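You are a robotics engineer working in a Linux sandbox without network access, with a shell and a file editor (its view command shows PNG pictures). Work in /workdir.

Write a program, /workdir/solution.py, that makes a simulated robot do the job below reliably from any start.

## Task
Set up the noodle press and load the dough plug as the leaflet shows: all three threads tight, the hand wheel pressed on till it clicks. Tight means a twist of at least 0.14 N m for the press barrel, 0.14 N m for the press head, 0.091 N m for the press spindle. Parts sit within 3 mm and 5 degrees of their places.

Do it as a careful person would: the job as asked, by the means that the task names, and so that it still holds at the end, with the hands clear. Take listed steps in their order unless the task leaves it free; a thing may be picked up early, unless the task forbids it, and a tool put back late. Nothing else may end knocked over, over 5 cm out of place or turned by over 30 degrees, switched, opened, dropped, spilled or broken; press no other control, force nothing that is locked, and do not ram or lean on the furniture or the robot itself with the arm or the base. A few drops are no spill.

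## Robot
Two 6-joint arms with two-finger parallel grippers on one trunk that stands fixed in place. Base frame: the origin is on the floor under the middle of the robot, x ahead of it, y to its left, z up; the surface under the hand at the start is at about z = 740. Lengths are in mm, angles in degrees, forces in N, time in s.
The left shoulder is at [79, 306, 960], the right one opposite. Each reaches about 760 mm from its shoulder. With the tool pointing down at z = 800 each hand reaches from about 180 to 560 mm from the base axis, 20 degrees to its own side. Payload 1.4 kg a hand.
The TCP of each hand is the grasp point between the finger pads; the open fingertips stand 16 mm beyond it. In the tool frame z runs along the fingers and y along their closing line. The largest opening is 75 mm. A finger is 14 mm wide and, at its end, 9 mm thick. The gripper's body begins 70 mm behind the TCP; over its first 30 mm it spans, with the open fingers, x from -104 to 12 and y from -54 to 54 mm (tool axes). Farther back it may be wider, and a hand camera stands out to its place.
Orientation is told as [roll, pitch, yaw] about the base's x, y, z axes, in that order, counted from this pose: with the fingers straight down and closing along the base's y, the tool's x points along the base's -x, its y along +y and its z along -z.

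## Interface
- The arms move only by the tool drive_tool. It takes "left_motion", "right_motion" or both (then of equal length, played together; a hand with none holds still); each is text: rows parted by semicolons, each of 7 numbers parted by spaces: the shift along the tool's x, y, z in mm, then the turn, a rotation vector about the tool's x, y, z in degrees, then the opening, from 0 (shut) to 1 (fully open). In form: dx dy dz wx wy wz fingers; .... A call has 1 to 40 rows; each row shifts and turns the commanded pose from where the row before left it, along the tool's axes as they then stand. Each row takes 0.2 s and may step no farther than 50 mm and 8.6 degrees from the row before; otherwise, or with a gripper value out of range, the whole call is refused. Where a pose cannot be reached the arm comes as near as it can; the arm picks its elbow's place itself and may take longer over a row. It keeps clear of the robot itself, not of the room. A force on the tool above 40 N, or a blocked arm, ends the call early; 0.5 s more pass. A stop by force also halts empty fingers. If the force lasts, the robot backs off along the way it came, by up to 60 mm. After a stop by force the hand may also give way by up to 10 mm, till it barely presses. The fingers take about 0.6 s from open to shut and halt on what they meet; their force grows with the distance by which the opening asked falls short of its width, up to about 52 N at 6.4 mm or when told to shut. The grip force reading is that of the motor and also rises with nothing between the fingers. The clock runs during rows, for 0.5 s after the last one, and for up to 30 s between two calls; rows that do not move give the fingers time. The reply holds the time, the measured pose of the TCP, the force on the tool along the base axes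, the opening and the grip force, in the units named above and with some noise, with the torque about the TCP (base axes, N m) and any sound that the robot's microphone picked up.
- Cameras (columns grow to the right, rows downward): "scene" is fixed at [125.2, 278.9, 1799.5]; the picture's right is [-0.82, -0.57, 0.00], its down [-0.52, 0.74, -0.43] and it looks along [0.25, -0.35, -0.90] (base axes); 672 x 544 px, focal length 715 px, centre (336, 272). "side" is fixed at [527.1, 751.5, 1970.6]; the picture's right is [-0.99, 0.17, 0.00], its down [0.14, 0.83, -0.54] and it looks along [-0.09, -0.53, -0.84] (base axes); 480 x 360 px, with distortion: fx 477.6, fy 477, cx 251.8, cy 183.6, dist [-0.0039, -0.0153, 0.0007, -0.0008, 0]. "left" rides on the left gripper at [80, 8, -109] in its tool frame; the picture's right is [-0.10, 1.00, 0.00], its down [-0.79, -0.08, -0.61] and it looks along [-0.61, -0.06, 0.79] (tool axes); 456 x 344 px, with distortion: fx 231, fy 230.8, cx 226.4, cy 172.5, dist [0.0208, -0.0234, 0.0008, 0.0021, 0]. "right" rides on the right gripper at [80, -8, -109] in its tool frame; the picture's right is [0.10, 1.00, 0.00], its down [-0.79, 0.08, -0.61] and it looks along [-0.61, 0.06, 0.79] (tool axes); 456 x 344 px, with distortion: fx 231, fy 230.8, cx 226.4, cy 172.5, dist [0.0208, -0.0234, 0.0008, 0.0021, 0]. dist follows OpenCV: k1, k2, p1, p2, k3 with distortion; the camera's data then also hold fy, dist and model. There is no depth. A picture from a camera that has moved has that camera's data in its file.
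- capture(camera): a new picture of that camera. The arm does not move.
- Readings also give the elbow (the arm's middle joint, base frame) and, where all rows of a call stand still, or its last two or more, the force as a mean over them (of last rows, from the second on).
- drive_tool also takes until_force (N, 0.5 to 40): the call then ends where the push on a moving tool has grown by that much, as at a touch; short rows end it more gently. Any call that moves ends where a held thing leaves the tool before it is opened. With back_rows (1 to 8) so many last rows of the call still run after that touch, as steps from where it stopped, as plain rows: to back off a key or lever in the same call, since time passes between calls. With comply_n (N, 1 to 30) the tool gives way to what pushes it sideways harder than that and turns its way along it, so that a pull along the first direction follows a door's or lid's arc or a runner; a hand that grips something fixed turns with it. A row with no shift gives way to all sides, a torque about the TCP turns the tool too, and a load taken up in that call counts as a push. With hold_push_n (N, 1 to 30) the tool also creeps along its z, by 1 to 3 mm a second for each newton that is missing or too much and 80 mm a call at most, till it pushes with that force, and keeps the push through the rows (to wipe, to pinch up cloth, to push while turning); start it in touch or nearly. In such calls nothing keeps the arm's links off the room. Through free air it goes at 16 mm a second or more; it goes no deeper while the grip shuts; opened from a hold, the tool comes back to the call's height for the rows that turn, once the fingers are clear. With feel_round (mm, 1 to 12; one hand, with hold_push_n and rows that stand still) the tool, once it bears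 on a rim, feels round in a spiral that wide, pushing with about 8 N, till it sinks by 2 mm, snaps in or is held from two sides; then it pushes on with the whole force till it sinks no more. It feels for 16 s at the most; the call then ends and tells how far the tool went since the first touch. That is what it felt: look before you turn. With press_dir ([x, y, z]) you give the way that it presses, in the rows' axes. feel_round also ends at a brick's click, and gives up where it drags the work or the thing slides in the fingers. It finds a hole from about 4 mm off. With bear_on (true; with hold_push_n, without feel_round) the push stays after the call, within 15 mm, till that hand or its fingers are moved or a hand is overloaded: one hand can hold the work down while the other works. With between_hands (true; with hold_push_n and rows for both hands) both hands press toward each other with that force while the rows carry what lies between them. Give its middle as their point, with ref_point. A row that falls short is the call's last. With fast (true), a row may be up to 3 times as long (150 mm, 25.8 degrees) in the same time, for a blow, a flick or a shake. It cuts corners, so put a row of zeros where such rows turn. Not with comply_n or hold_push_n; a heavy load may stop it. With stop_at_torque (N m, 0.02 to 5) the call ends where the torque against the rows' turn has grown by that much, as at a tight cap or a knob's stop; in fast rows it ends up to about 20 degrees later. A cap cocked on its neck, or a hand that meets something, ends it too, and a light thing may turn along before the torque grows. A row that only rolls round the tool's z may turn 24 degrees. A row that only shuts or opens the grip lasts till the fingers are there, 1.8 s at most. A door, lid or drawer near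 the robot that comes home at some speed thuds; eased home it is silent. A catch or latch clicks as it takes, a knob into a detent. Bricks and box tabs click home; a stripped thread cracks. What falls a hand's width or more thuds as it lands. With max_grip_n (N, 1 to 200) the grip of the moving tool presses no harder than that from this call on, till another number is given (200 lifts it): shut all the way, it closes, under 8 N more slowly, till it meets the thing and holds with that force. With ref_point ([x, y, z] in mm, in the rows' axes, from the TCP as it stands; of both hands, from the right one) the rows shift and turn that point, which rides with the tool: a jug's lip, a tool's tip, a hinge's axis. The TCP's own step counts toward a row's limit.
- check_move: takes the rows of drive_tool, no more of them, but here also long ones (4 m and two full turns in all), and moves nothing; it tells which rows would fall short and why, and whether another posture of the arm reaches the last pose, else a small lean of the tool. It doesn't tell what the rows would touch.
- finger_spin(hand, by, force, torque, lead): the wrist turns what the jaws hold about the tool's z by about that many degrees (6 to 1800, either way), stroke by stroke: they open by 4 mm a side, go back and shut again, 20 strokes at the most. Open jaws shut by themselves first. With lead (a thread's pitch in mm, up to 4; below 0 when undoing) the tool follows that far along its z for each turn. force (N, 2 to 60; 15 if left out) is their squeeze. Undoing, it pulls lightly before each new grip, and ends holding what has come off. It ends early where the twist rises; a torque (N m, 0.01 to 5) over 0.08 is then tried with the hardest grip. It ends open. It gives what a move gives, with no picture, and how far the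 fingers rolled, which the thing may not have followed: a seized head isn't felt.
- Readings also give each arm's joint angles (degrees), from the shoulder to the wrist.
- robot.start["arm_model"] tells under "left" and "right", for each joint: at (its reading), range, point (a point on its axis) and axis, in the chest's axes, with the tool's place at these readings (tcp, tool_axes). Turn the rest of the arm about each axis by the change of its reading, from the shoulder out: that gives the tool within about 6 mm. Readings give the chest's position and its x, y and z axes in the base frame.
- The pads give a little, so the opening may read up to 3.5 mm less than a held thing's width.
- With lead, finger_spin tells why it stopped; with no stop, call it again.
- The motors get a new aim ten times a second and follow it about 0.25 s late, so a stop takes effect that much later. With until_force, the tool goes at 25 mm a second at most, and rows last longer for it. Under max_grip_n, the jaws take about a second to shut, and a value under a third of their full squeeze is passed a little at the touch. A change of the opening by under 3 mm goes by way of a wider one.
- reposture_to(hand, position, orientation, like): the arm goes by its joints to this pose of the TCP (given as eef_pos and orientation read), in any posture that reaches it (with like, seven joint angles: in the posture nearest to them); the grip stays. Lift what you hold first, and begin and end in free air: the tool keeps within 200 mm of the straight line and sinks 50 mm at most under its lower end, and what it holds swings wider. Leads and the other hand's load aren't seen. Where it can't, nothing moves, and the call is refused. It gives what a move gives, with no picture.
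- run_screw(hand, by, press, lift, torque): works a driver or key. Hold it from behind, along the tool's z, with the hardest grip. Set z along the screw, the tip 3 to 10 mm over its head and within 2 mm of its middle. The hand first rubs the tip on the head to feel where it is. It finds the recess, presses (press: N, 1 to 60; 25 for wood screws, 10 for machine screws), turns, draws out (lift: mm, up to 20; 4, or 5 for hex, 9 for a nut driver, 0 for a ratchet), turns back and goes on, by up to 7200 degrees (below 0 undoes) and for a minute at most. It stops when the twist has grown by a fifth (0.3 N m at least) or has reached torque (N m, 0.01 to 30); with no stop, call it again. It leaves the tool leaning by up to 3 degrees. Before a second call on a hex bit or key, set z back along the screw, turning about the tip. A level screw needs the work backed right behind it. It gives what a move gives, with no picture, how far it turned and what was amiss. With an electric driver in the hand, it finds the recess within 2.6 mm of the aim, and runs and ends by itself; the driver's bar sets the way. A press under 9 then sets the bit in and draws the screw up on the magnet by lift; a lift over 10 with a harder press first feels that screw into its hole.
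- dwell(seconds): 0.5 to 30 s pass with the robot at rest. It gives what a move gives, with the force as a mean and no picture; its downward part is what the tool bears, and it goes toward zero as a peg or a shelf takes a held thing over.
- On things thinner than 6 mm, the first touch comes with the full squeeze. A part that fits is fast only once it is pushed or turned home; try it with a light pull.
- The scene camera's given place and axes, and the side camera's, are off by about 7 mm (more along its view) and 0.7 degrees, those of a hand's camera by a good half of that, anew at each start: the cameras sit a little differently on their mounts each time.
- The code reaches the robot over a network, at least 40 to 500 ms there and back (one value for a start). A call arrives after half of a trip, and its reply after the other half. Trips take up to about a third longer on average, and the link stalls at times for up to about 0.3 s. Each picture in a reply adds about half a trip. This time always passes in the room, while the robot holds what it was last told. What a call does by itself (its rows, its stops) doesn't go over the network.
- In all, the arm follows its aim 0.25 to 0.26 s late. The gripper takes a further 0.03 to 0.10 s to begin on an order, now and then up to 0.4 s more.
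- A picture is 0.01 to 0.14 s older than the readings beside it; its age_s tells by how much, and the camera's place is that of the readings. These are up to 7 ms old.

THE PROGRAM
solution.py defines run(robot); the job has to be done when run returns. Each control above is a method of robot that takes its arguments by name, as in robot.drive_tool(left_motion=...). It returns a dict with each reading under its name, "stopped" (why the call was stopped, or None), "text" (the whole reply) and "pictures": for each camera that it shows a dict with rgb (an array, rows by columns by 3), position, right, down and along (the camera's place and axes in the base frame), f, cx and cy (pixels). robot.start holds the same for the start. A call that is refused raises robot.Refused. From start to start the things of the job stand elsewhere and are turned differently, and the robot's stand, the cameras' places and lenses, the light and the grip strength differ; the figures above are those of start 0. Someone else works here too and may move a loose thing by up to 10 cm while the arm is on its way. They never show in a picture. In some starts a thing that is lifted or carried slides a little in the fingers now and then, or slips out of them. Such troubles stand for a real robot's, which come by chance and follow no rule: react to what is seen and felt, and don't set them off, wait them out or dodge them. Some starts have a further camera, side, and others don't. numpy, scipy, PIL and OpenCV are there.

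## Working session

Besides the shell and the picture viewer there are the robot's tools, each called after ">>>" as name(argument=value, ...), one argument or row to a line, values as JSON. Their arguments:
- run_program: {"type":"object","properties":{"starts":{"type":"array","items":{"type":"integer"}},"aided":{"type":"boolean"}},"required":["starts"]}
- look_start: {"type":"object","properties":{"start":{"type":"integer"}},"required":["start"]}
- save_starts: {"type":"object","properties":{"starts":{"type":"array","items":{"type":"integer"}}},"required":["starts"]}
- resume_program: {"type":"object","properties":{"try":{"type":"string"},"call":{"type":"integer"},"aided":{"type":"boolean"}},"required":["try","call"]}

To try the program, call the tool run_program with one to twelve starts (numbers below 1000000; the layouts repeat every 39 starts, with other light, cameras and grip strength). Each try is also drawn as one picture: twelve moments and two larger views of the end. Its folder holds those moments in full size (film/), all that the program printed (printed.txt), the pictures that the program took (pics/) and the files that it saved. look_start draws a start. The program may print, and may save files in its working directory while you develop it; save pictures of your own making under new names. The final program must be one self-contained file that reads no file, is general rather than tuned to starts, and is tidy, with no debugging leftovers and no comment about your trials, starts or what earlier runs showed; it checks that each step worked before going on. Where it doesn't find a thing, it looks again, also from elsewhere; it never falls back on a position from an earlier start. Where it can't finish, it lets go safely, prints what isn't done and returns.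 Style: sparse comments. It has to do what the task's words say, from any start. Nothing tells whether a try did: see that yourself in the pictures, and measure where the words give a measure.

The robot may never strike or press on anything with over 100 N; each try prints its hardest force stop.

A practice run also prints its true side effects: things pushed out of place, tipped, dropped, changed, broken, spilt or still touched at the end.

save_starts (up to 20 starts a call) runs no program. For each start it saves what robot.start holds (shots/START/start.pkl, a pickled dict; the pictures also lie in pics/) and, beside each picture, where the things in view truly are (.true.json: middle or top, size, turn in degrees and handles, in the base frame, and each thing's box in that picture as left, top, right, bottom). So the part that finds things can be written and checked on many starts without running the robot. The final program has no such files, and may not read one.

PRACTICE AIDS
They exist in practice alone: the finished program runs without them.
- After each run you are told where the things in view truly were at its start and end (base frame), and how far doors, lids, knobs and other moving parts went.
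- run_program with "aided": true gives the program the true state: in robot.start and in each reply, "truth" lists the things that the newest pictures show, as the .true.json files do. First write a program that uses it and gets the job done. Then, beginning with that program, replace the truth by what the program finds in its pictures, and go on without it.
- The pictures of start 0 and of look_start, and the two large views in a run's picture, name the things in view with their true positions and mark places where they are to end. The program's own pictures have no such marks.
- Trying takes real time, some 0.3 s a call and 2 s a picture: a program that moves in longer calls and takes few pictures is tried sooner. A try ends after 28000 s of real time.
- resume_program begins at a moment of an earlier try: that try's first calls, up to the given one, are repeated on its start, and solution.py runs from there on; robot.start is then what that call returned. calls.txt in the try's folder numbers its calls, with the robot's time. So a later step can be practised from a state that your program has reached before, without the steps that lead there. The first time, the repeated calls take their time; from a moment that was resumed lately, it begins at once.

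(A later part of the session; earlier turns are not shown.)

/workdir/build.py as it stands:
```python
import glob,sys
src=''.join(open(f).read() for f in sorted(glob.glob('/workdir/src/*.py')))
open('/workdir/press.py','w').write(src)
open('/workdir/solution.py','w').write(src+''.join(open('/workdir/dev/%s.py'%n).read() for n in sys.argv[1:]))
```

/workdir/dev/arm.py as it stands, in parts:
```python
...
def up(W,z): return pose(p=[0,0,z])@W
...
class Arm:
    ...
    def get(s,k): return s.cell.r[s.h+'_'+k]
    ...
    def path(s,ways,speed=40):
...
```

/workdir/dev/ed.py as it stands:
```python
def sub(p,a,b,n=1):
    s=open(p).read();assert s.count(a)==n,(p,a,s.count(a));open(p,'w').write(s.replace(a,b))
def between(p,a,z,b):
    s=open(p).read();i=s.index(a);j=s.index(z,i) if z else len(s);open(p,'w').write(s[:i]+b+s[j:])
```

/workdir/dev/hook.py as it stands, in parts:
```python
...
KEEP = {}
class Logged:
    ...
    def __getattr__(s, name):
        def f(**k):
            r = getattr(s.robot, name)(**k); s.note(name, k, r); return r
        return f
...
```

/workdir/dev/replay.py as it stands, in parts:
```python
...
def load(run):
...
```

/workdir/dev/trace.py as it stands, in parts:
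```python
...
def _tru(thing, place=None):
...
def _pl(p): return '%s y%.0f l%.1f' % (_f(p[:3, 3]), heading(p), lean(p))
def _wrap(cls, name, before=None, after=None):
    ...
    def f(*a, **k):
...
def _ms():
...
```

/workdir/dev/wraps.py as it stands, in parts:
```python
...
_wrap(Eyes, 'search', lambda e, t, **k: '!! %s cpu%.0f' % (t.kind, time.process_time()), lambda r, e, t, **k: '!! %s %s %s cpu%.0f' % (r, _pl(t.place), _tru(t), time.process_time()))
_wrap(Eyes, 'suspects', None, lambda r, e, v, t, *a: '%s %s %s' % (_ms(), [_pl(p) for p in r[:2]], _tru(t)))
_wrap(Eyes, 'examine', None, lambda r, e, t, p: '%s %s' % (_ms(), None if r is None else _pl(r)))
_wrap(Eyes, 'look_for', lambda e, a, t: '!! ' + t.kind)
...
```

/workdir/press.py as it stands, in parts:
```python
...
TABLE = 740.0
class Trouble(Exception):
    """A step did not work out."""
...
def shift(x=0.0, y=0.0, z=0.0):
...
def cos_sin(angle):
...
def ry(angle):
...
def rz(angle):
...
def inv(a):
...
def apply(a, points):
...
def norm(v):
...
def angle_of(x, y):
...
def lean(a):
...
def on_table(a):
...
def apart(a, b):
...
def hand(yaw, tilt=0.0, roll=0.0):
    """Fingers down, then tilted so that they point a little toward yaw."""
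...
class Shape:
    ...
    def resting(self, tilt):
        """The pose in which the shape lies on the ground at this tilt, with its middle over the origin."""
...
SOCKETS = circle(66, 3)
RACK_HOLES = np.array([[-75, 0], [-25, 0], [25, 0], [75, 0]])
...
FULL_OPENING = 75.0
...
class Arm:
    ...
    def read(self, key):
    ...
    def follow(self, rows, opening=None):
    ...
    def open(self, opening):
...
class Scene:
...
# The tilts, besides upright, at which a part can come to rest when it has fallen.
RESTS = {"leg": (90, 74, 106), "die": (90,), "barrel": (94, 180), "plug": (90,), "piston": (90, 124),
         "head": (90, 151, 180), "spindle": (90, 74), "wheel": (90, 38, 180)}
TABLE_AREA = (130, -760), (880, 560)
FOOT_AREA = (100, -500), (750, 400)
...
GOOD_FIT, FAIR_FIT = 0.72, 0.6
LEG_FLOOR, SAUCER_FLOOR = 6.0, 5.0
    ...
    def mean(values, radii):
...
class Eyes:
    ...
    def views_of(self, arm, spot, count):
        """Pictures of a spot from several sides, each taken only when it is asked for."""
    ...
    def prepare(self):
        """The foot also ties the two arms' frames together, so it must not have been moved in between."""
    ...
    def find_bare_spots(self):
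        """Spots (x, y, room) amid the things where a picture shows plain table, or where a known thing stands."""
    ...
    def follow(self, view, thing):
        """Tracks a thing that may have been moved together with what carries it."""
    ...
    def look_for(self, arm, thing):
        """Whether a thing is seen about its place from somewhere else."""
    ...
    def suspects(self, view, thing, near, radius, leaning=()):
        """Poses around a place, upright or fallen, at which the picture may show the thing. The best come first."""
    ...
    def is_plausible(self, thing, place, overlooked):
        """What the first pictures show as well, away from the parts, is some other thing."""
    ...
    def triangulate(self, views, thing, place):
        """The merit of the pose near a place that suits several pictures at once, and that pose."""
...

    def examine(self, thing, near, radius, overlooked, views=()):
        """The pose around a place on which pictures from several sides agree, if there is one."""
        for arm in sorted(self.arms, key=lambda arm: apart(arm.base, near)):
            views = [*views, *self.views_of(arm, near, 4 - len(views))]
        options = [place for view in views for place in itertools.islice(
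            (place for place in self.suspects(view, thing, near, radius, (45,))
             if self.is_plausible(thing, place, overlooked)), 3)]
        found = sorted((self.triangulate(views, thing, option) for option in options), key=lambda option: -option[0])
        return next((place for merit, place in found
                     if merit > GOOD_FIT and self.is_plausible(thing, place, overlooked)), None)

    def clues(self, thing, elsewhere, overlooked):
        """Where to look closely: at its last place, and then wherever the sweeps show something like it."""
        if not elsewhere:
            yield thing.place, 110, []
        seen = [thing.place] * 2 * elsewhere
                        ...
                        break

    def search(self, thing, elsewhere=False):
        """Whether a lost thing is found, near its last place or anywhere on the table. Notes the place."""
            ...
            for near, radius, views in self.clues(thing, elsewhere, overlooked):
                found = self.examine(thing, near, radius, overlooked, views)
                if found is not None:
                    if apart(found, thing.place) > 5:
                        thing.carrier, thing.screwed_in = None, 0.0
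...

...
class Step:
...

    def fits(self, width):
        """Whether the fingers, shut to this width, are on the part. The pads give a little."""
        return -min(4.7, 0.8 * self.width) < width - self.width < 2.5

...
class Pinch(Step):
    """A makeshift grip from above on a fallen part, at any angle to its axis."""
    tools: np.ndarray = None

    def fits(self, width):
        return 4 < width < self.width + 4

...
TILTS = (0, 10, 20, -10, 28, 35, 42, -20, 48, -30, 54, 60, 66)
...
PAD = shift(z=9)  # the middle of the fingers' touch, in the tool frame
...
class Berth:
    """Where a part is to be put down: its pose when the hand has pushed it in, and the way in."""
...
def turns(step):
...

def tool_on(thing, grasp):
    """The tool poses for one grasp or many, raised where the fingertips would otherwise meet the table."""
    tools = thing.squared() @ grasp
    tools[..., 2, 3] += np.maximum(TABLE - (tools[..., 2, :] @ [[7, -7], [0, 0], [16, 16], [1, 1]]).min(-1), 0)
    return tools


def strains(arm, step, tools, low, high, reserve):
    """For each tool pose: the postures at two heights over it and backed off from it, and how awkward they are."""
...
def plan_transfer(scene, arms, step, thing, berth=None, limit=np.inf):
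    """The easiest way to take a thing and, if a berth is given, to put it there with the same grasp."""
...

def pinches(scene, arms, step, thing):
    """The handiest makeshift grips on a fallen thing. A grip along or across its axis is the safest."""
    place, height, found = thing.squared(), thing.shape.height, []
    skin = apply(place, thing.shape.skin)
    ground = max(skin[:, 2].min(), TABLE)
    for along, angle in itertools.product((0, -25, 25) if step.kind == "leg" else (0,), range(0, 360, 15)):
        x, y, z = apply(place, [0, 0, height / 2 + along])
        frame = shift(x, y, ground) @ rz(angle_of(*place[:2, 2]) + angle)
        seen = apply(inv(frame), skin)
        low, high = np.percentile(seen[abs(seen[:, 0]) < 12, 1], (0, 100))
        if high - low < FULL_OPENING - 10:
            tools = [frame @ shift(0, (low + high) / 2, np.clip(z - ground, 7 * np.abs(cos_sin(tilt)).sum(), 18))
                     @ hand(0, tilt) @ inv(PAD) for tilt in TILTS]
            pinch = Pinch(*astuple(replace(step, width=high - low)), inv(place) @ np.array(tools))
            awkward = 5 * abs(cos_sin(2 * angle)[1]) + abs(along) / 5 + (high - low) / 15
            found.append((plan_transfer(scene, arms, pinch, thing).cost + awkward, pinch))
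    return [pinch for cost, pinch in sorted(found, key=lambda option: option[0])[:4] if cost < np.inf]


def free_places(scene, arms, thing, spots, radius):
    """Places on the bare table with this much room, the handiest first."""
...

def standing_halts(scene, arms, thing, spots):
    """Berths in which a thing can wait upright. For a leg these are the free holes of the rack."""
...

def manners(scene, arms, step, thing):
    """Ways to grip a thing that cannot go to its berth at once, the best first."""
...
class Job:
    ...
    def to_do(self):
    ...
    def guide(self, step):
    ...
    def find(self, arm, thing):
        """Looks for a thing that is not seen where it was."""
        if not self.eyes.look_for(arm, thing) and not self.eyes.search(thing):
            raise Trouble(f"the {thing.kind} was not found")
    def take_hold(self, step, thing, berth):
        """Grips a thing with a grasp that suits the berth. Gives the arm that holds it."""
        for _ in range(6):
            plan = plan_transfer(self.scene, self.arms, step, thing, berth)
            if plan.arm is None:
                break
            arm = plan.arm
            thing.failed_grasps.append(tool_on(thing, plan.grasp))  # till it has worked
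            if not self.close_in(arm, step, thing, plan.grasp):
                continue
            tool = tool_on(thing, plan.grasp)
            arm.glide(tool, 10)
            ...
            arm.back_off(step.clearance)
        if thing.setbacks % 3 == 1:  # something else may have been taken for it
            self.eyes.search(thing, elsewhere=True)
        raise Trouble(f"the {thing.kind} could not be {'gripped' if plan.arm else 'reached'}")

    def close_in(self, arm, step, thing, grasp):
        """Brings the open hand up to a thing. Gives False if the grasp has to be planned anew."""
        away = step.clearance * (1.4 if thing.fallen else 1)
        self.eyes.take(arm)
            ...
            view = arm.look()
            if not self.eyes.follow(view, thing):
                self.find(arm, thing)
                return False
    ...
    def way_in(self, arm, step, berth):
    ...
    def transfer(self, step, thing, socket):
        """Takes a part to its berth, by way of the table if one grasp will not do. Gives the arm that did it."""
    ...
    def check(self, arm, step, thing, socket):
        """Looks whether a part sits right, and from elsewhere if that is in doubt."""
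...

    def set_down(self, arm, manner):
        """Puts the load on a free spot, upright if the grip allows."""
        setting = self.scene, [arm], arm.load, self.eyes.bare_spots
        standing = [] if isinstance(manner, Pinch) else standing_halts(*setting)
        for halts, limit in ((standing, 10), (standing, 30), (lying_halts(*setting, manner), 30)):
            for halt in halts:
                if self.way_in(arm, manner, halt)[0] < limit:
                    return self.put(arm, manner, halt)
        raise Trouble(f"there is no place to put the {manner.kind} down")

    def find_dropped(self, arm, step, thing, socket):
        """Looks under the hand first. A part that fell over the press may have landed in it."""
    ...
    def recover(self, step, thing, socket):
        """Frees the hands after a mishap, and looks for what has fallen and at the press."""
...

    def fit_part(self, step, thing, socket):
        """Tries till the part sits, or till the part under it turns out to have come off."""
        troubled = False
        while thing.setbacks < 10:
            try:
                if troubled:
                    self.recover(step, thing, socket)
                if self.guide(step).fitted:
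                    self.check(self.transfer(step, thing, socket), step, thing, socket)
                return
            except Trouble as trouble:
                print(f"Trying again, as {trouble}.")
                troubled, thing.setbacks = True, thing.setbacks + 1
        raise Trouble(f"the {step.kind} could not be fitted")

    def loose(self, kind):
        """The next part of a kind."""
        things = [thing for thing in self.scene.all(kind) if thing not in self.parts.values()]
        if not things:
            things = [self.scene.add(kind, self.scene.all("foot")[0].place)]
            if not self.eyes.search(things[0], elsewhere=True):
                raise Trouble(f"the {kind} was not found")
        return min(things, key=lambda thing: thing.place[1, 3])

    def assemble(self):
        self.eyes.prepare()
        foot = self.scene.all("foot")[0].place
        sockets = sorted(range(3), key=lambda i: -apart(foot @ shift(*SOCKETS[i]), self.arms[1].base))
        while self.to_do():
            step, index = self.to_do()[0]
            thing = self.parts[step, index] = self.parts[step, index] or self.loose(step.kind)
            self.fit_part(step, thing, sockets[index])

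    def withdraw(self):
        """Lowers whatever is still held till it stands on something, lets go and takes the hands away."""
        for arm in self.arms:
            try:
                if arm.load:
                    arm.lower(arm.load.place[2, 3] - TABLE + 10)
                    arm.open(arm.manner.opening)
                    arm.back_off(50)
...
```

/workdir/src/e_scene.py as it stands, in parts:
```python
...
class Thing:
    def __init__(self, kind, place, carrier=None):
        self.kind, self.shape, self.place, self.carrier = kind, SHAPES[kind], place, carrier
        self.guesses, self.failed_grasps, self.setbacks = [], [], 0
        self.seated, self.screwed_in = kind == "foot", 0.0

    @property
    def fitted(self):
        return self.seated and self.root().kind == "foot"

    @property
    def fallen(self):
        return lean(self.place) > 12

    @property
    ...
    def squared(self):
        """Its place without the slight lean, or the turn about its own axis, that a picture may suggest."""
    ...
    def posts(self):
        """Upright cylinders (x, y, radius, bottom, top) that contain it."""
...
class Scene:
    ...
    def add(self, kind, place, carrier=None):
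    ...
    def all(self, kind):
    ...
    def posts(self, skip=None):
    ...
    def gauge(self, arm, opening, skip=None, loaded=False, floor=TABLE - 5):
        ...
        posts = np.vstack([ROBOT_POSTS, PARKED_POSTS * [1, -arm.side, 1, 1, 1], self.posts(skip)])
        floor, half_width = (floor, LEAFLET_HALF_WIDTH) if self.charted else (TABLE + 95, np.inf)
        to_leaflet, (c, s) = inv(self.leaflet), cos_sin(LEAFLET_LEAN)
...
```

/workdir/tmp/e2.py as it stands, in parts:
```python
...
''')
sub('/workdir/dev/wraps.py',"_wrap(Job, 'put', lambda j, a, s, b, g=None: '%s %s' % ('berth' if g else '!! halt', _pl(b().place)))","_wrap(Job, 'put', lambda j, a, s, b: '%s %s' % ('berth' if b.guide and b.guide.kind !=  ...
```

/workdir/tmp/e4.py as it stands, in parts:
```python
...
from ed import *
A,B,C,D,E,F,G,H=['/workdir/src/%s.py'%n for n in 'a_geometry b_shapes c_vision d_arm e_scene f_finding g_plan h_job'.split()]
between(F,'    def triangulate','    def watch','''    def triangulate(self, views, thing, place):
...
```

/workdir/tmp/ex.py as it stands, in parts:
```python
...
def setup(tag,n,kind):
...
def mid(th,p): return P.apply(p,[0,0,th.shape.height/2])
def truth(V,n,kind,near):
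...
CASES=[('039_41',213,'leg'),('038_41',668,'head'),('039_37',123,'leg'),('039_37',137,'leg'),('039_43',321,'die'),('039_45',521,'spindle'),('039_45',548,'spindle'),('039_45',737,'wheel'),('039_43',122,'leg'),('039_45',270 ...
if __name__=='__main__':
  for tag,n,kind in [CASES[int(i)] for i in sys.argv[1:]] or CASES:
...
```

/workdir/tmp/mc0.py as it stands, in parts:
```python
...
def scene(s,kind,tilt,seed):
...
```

View /workdir/tmp/m.png

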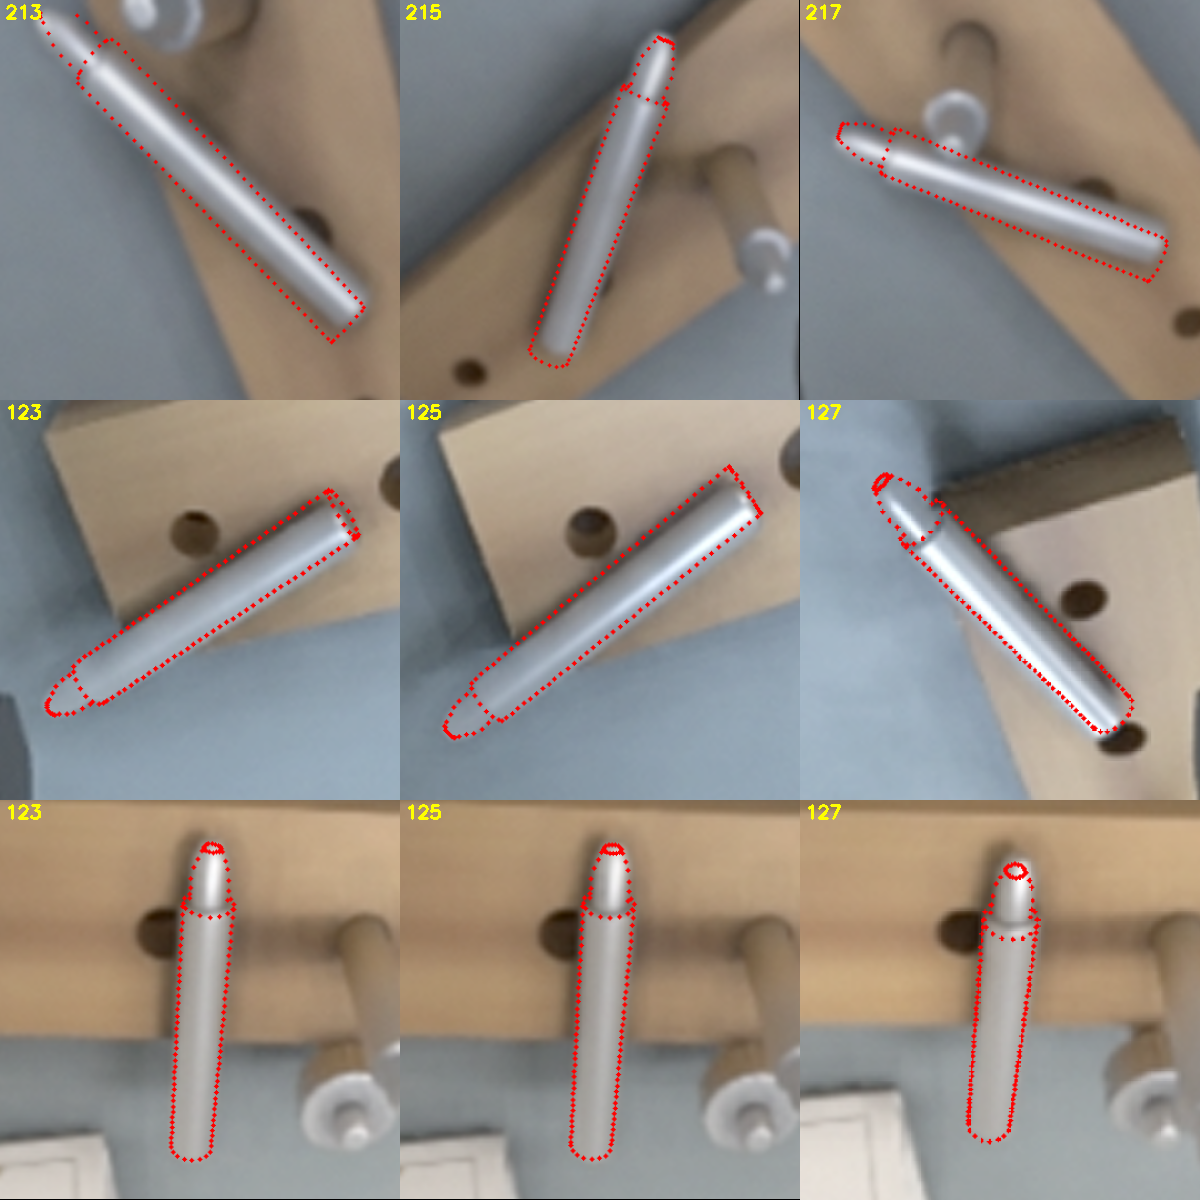

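```bash
cd /workdir; cat > tmp/e5.py <<'EOF'
import sys;sys.path.insert(0,'/workdir/dev')
from ed import *
A,B,C,D,E,F,G,H=['/workdir/src/%s.py'%n for n in 'a_geometry b_shapes c_vision d_arm e_scene f_finding g_plan h_job'.split()]
between(F,'RESTS = {','TABLE_AREA','''RESTS = {"leg": (90,), "die": (90,), "barrel": (94, 180), "plug": (90,), "piston": (90, 124),
         "head": (90, 151, 180), "spindle": (90,), "wheel": (38, 90, 180)}
''')
between(F,'    def examine','    def clues','''    def examine(self, thing, near, radius, overlooked, views):
        """The merit and the pose around a place on which pictures from several sides agree best."""
        for arm in sorted(self.arms, key=lambda arm: apart(arm.base, near)):
            views += self.views_of(arm, near, 4 - len(views))
        leaning = (74, 106) if thing.kind in ("leg", "spindle") else (45,)
        options = [place for view in views for place in itertools.islice(
            (place for place in self.suspects(view, thing, near, radius, leaning)
             if self.is_plausible(thing, place, overlooked)), 3)]
        best = 0, None
        for place in options:
            found = self.triangulate(views, thing, place)
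            if found[0] > best[0] and self.is_plausible(thing, found[1], overlooked):
                best = found
        if thing.kind == "leg" and best[0] and lean(best[1]) > 12:  # its two ends look much alike
            best = max(best, self.triangulate(views, thing, best[1] @ shift(z=thing.shape.height) @ ry(180)),
                       key=lambda option: option[0])
        return best

''')
sub(F,'''                found = self.examine(thing, near, radius, overlooked, views)
                if found is not None:
''','''                least = GOOD_FIT if views else FAIR_FIT + 0.07
                merit, found = self.examine(thing, near, radius, overlooked, views)
                if merit > least:
''')
sub(E,'''    @property
    def is_raised(self):
        return apply(self.place, self.shape.hull)[:, 2].min() > TABLE + 3
''','''    @property
    def bottom(self):
        return apply(self.place, self.shape.hull)[:, 2].min()

    @property
    def is_raised(self):
        return self.bottom > TABLE + 3
''')
sub(E,'''        floor, half_width = ''','''        if skip and skip.fallen and not loaded:  # the fingertips may touch what it lies on
            posts[abs(posts[:, 4] - skip.bottom) < 6, 4] -= 6
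        floor, half_width = ''')
sub(E,'self.guesses, self.failed_grasps, self.setbacks = [], [], 0','self.guesses, self.failed_grasps, self.setbacks, self.doubted = [], [], 0, False')
between(G,'def tool_on','def strains','''def tool_on(thing, grasp):
    """The tool poses for one grasp or many, raised where the fingertips would otherwise meet the ground."""
    tools, ground = thing.squared() @ grasp, thing.bottom if thing.is_raised else TABLE
    tools[..., 2, 3] += np.maximum(ground - (tools[..., 2, :] @ [[7, -7], [0, 0], [16, 16], [1, 1]]).min(-1), 0)
    return tools


''')
sub(G,'''    def fits(self, width):
        """Whether the fingers, shut''','''    def rests(self):
        """The tilts at which the part can be put down from this grip, the most upright first."""
        return [0] + [tilt for tilt in RESTS.get(self.kind, ()) if tilt < 100]

    def fits(self, width):
        """Whether the fingers, shut''')
sub(G,'''    tools: np.ndarray = None

''','''    tilt: float = 0.0
    tools: np.ndarray = None

    def rests(self):
        is_square = abs(self.tools[0, 2, 1]) < 0.1
        return [tilt for tilt in super().rests() if is_square and tilt < self.tilt - 20] + [self.tilt]

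''')
between(G,'def pinches','def free_places','''def pinches(scene, arms, step, thing):
    """The handiest makeshift grips on a fallen thing. A grip along or across its axis is the safest."""
    place, shape, found = thing.squared(), thing.shape, []
    skin, ground = apply(place, shape.skin), max(thing.bottom, TABLE)
    levels = (19, 42, 65) if step.kind == "leg" else (shape.height / 2, shape.posts[shape.posts[:, 2].argmax(), 3:].mean())
    for level, angle in itertools.product(levels, range(0, 360, 15)):
        x, y, z = apply(place, [0, 0, level])
        frame = shift(x, y, ground) @ rz(angle_of(*place[:2, 2]) + angle)
        seen = apply(inv(frame), skin)
        low, high = np.percentile(seen[abs(seen[:, 0]) < 12, 1], (0, 100))
        if high - low < FULL_OPENING - 10:
            tools = [frame @ shift(0, (low + high) / 2, np.clip(z - ground, 7 * np.abs(cos_sin(tilt)).sum(), 22))
                     @ hand(0, tilt) @ inv(PAD) for tilt in TILTS]
            pinch = Pinch(*astuple(replace(step, width=high - low)), lean(place), inv(place) @ np.array(tools))
            awkward = 5 * abs(cos_sin(2 * angle)[1]) + 3 * abs(cos_sin(angle)[1]) + abs(level - levels[1]) / 6
            found.append((plan_transfer(scene, arms, pinch, thing).cost + awkward, pinch))
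    return [pinch for cost, pinch in sorted(found, key=lambda option: option[0])[:4] if cost < np.inf]


''')
between(G,'def standing_halts','def manners','''def halts(scene, arms, thing, spots, tilt):
    """Berths in which a thing can wait at this tilt. A leg stands only in the rack."""
    if thing.kind == "leg" and not tilt:
        holes = [Berth(shift(*hole, LEG_FLOOR), rack, rack.shape.height - LEG_FLOOR)
                 for rack in scene.all("rack") for hole in RACK_HOLES]
        return [hole for hole in holes
                if all(leg is thing or apart(leg.place, hole.place) > 20 for leg in scene.all("leg"))]
    rest = thing.shape.resting(tilt)
    places = free_places(scene, arms, thing, spots, norm(apply(rest, thing.shape.hull)[:, :2]).max())
    if not tilt:
        return [Berth(place) for place in places[:40]]
    return [Berth(place @ turn @ rest) for place in places[:12] for turn in turns(30)]


def plan_relay(scene, arms, step, manner, thing, berth, spots):
    """A halt on the thing's way to a berth: upright, or else lying so that it can be stood up."""
    def cost_from(halt, limit):
        later, index = Thing(thing.kind, halt.place), scene.things.index(thing)
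        goal = Berth(on_table(halt.place)) if later.fallen and step.kind != "leg" else berth
        scene.things[index] = later
        cost = plan_transfer(scene, arms, step, later, goal if lean(later.place) < 140 else None, limit).cost
        scene.things[index] = thing
        return cost

    def choose(options, worst):
        """The first halt that is easy enough, by a standard that eases with every one that is tried."""
        best, best_cost = None, 45
        for index, halt in enumerate(options):
            total = plan_transfer(scene, arms, manner, thing, halt, best_cost).cost
            if total < best_cost:
                total += 2 * cost_from(halt, min((best_cost - total) / 2, worst))
            if total < best_cost - 0.01:
                best, best_cost = halt, total
            if best and best_cost < 8 + index / 3:
                break
        return best

    if plan_transfer(scene, arms, manner, thing).arm is None:
        return None
    for tilt in manner.rests() if thing.fallen else (0,):
        is_progress = tilt < lean(thing.place) - 25
        halt = choose(halts(scene, arms, thing, spots, tilt), 12 if is_progress else np.inf)
        if halt:
            return halt
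    return None


''')
between(H,'    def set_down','    def find_dropped','''    def set_down(self, arm, manner):
        """Puts the load on a free spot, upright if the grip allows."""
        for tilt, limit in itertools.product(manner.rests(), (10, 30)):
            for halt in halts(self.scene, [arm], arm.load, self.eyes.bare_spots, tilt):
                if self.way_in(arm, manner, halt)[0] < limit:
                    return self.put(arm, manner, halt)
        raise Trouble(f"there is no place to put the {manner.kind} down")

''')
sub(H,'''        if not self.eyes.look_for(arm, thing) and not self.eyes.search(thing):''','''        if (thing.fallen or not self.eyes.look_for(arm, thing)) and not self.eyes.search(thing):''')
sub(H,'''        for _ in range(6):
            plan = plan_transfer(self.scene, self.arms, step, thing, berth)
            if plan.arm is None:
                break
            arm = plan.arm
''','''        unmoved = 0
        for _ in range(6):
            plan = plan_transfer(self.scene, self.arms, step, thing, berth)
            if plan.arm is None:
                break
            arm, before = plan.arm, thing.place
''')
sub(H,'''            if not self.close_in(arm, step, thing, plan.grasp):
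                continue
''','''            if not self.close_in(arm, step, thing, plan.grasp, unmoved > 1):
                unmoved = unmoved + 1 if apart(thing.place, before) < 4 else 0
                continue
''')
sub(H,'''        if thing.setbacks % 3 == 1:  # something else may have been taken for it
            self.eyes.search(thing, elsewhere=True)
''','''        if thing.setbacks > 3 and not thing.doubted:  # something else may have been taken for it
            thing.doubted = True
            self.eyes.search(thing, elsewhere=True)
''')
sub(H,'''    def close_in(self, arm, step, thing, grasp):
        """Brings the open hand up to a thing. Gives False if the grasp has to be planned anew."""
''','''    def close_in(self, arm, step, thing, grasp, is_confirmed):
        """Brings the open hand up to a thing. Gives False if the grasp has to be planned anew."""
''')
sub(H,'''            if not self.eyes.follow(view, thing):
                self.find(arm, thing)''','''            if not self.eyes.follow(view, thing) and not is_confirmed:
                self.find(arm, thing)''')
between(H,'    def fit_part','    def withdraw','''    def fit_part(self, step, thing, socket):
        """Tries till the part sits, or till another one has to go first."""
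        last = None
        while thing.setbacks < 12:
            try:
                if last:
                    self.recover(step, thing, socket)
                if self.guide(step).fitted and not (thing.fallen and self.spares(thing.kind)):
                    self.check(self.transfer(step, thing, socket), step, thing, socket)
                return
            except Trouble as trouble:
                print(f"Trying again, as {trouble}.")
                thing.setbacks += 3 if str(trouble) == last else 1
                last = str(trouble)
        raise Trouble(f"the {step.kind} could not be fitted")

    def spares(self, kind):
        """The upright parts of a kind that have not been taken yet."""
        return [thing for thing in self.scene.all(kind) if thing not in self.parts.values() and not thing.fallen]

    def next_part(self, task):
        """A leg that has fallen waits till the others are out of its way."""
        kind, thing = task[0].kind, self.parts[task]
        if thing and not (thing.fallen and self.spares(kind)):
            return thing
        things = self.spares(kind) or [thing for thing in self.scene.all(kind) if thing not in self.parts.values()]
        if not things:
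            things = [self.scene.add(kind, self.scene.all("foot")[0].place)]
            if not self.eyes.search(things[0], elsewhere=True):
                raise Trouble(f"the {kind} was not found")
        return min(things, key=lambda thing: thing.place[1, 3])

    def assemble(self):
        self.eyes.prepare()
        foot = self.scene.all("foot")[0].place
        sockets = sorted(range(3), key=lambda i: -apart(foot @ shift(*SOCKETS[i]), self.arms[1].base))
        while self.to_do():
            step, index = task = self.to_do()[0]
            self.parts[task] = self.next_part(task)
            self.fit_part(step, self.parts[task], sockets[index])

''')
W='/workdir/dev/wraps.py'
sub(W,"lambda r, e, t, p: '%s %s' % (_ms(), None if r is None else _pl(r)))","lambda r, e, t, *a: '%s %.2f %s cpu%.0f' % (_ms(), r[0], None if r[1] is None else _pl(r[1]), time.process_time()))")
sub(W,"_wrap(Eyes, 'suspects', None, lambda r, e, v, t, *a: '%s %s %s' % (_ms(), [_pl(p) for p in r[:2]], _tru(t)))\n","_wrap(Eyes, 'suspects', None, lambda *a: KEEP['fits'].__delitem__(slice(-len(_M), None)) if _M and len(_M) < len(KEEP['fits']) and 0 else None)\n")
EOF
python tmp/e5.py; python build.py hook trace wraps
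cat > tmp/pl.py <<'EOF'
from ex import *
def sim(job,step,thing):
    sc=job.scene;log=[];t=time.time()
    def pick(st,th,halt):
        p=P.plan_transfer(sc,job.arms,st,th,halt);log.append('%s%.0f>%.0f%s'%('' if st is step else 'P' if isinstance(st,P.Pinch) else '*',p.cost,P.lean(halt.place),halt.guide.kind if halt.guide else ''));return p
    def put(p,st,f): thing.place=f.place
    job.pick,job.put=pick,put
    try: job.transfer(step,thing,0)
    except TypeError: pass
    return log,round(time.time()-t)
if __name__=='__main__':
  for i in map(int,sys.argv[1:]):
    tag,n,kind=CASES[i];job,V,th=setup(tag,n,kind);e=job.eyes;ns=sorted(m for m in V if m>=n)[:3];views=[V[m] for m in ns]
    T=truth(V,ns[1],kind,None);e.views_of=lambda *a:[]
    q,p=e.examine(th,P.shift(*T[0]),30,False,views);th.place=p;job.scene.things.append(th);e.find_bare_spots.__func__
    keep=job.scene.things;job.scene.things=[P.Thing(k,p) for k,p in pickle.load(open('runs/%s_start%s/keep.pkl'%tuple(tag.split('_')),'rb'))['things']];e.find_bare_spots();job.scene.things=keep
    step=[s for s in P.STEPS if s.kind==kind][0];th.seated=False
    print(tag,kind,round(q,2),mid(th,p),round(P.lean(p)),sim(job,step,th),flush=True)
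    if kind=='leg':
        for l in job.scene.all('leg'):
            if l is not th: job.scene.things.remove(l)
        th.place=p;print('   alone',sim(job,step,th))
EOF
export OMP_NUM_THREADS=1; (python tmp/pl.py 0 1 2 4 > tmp/o1.txt 2>&1 &  python tmp/pl.py 6 7 8 11 > tmp/o2.txt 2>&1; wait); cat tmp/o1.txt tmp/o2.txt
```

```text
039_41 leg 0.75 [457.1 194.8 770.1] 91 (['P5>91', '8>0foot'], 4)
   alone (['11>0foot'], 0)
038_41 head 0.88 [ 460.1 -192.   757.9] 180 (['8>90', '6>0', '4>0barrel'], 18)
039_37 leg 0.83 [589.9 295.9 770.3] 88 (['19>90', '9>0foot'], 8)
   alone (['19>90', '9>0foot'], 7)
039_43 die 0.88 [ 403.2 -213.4  759.8] 43 (['4>0cradle'], 0)
039_45 spindle 0.62 [366.6  21.7 751.4] 90 (['8>0', '3>0head'], 5)
039_45 wheel 0.87 [ 580.2 -224.9  766.6] 89 (['6>38', '3>0spindle'], 2)
039_43 leg 0.82 [476.8 272.3 769.1] 90 (['15>0foot'], 0)
   alone (['15>0foot'], 0)
038_37 spindle 0.81 [665.8 321.9 751.3] 90 (['inf>0head'], 0)
```

```bash
cd /workdir; python - <<'EOF'
import glob,re,collections
D=collections.defaultdict(list)
for f in sorted(glob.glob('runs/*/trace.txt')):
    r,s=re.search(r'(\d+)_start(\d+)',f).groups();t=open(f).read();m=re.search(r'END (\d+) left',t)
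    if int(r)>=30: D[int(s)%39].append(r+('+' if m and m[1]=='0' else '-'))
print({k:' '.join(v) for k,v in sorted(D.items())});print([k for k in range(39) if k not in D])
import sys;sys.path.insert(0,'dev')
from ed import *
sub('dev/hook.py',"            r = getattr(s.robot, name)(**k)","            if len(s.log) > 1000: raise RuntimeError('practice cap')\n            r = getattr(s.robot, name)(**k)")
EOF
python build.py hook trace wraps; python -c "import solution"
```

```text
{0: '031- 032+', 1: '031- 032- 034+ 038+', 2: '032+ 038- 039-', 3: '031+ 035+', 4: '032- 034+ 038- 039-', 5: '031+ 035+', 6: '032+ 038- 039-', 7: '032+ 038+', 8: '032- 034+ 038+', 9: '032- 034- 035+', 10: '032+', 11: '032+', 12: '032+', 13: '032- 034+', 14: '034- 035+', 15: '034- 035+', 16: '034+', 17: '034+', 18: '034- 035+ 037- 038+', 19: '034+', 20: '035+', 21: '035+', 22: '034- 035+', 23: '035+', 24: '037+', 25: '035- 037- 038-', 26: '037+', 27: '037+', 28: '037+', 29: '037+', 30: '037+', 31: '037+', 32: '037+', 33: '035+', 34: '037+', 35: '038+', 36: '038+', 37: '037- 038- 039-', 38: '038+'}
[]
```

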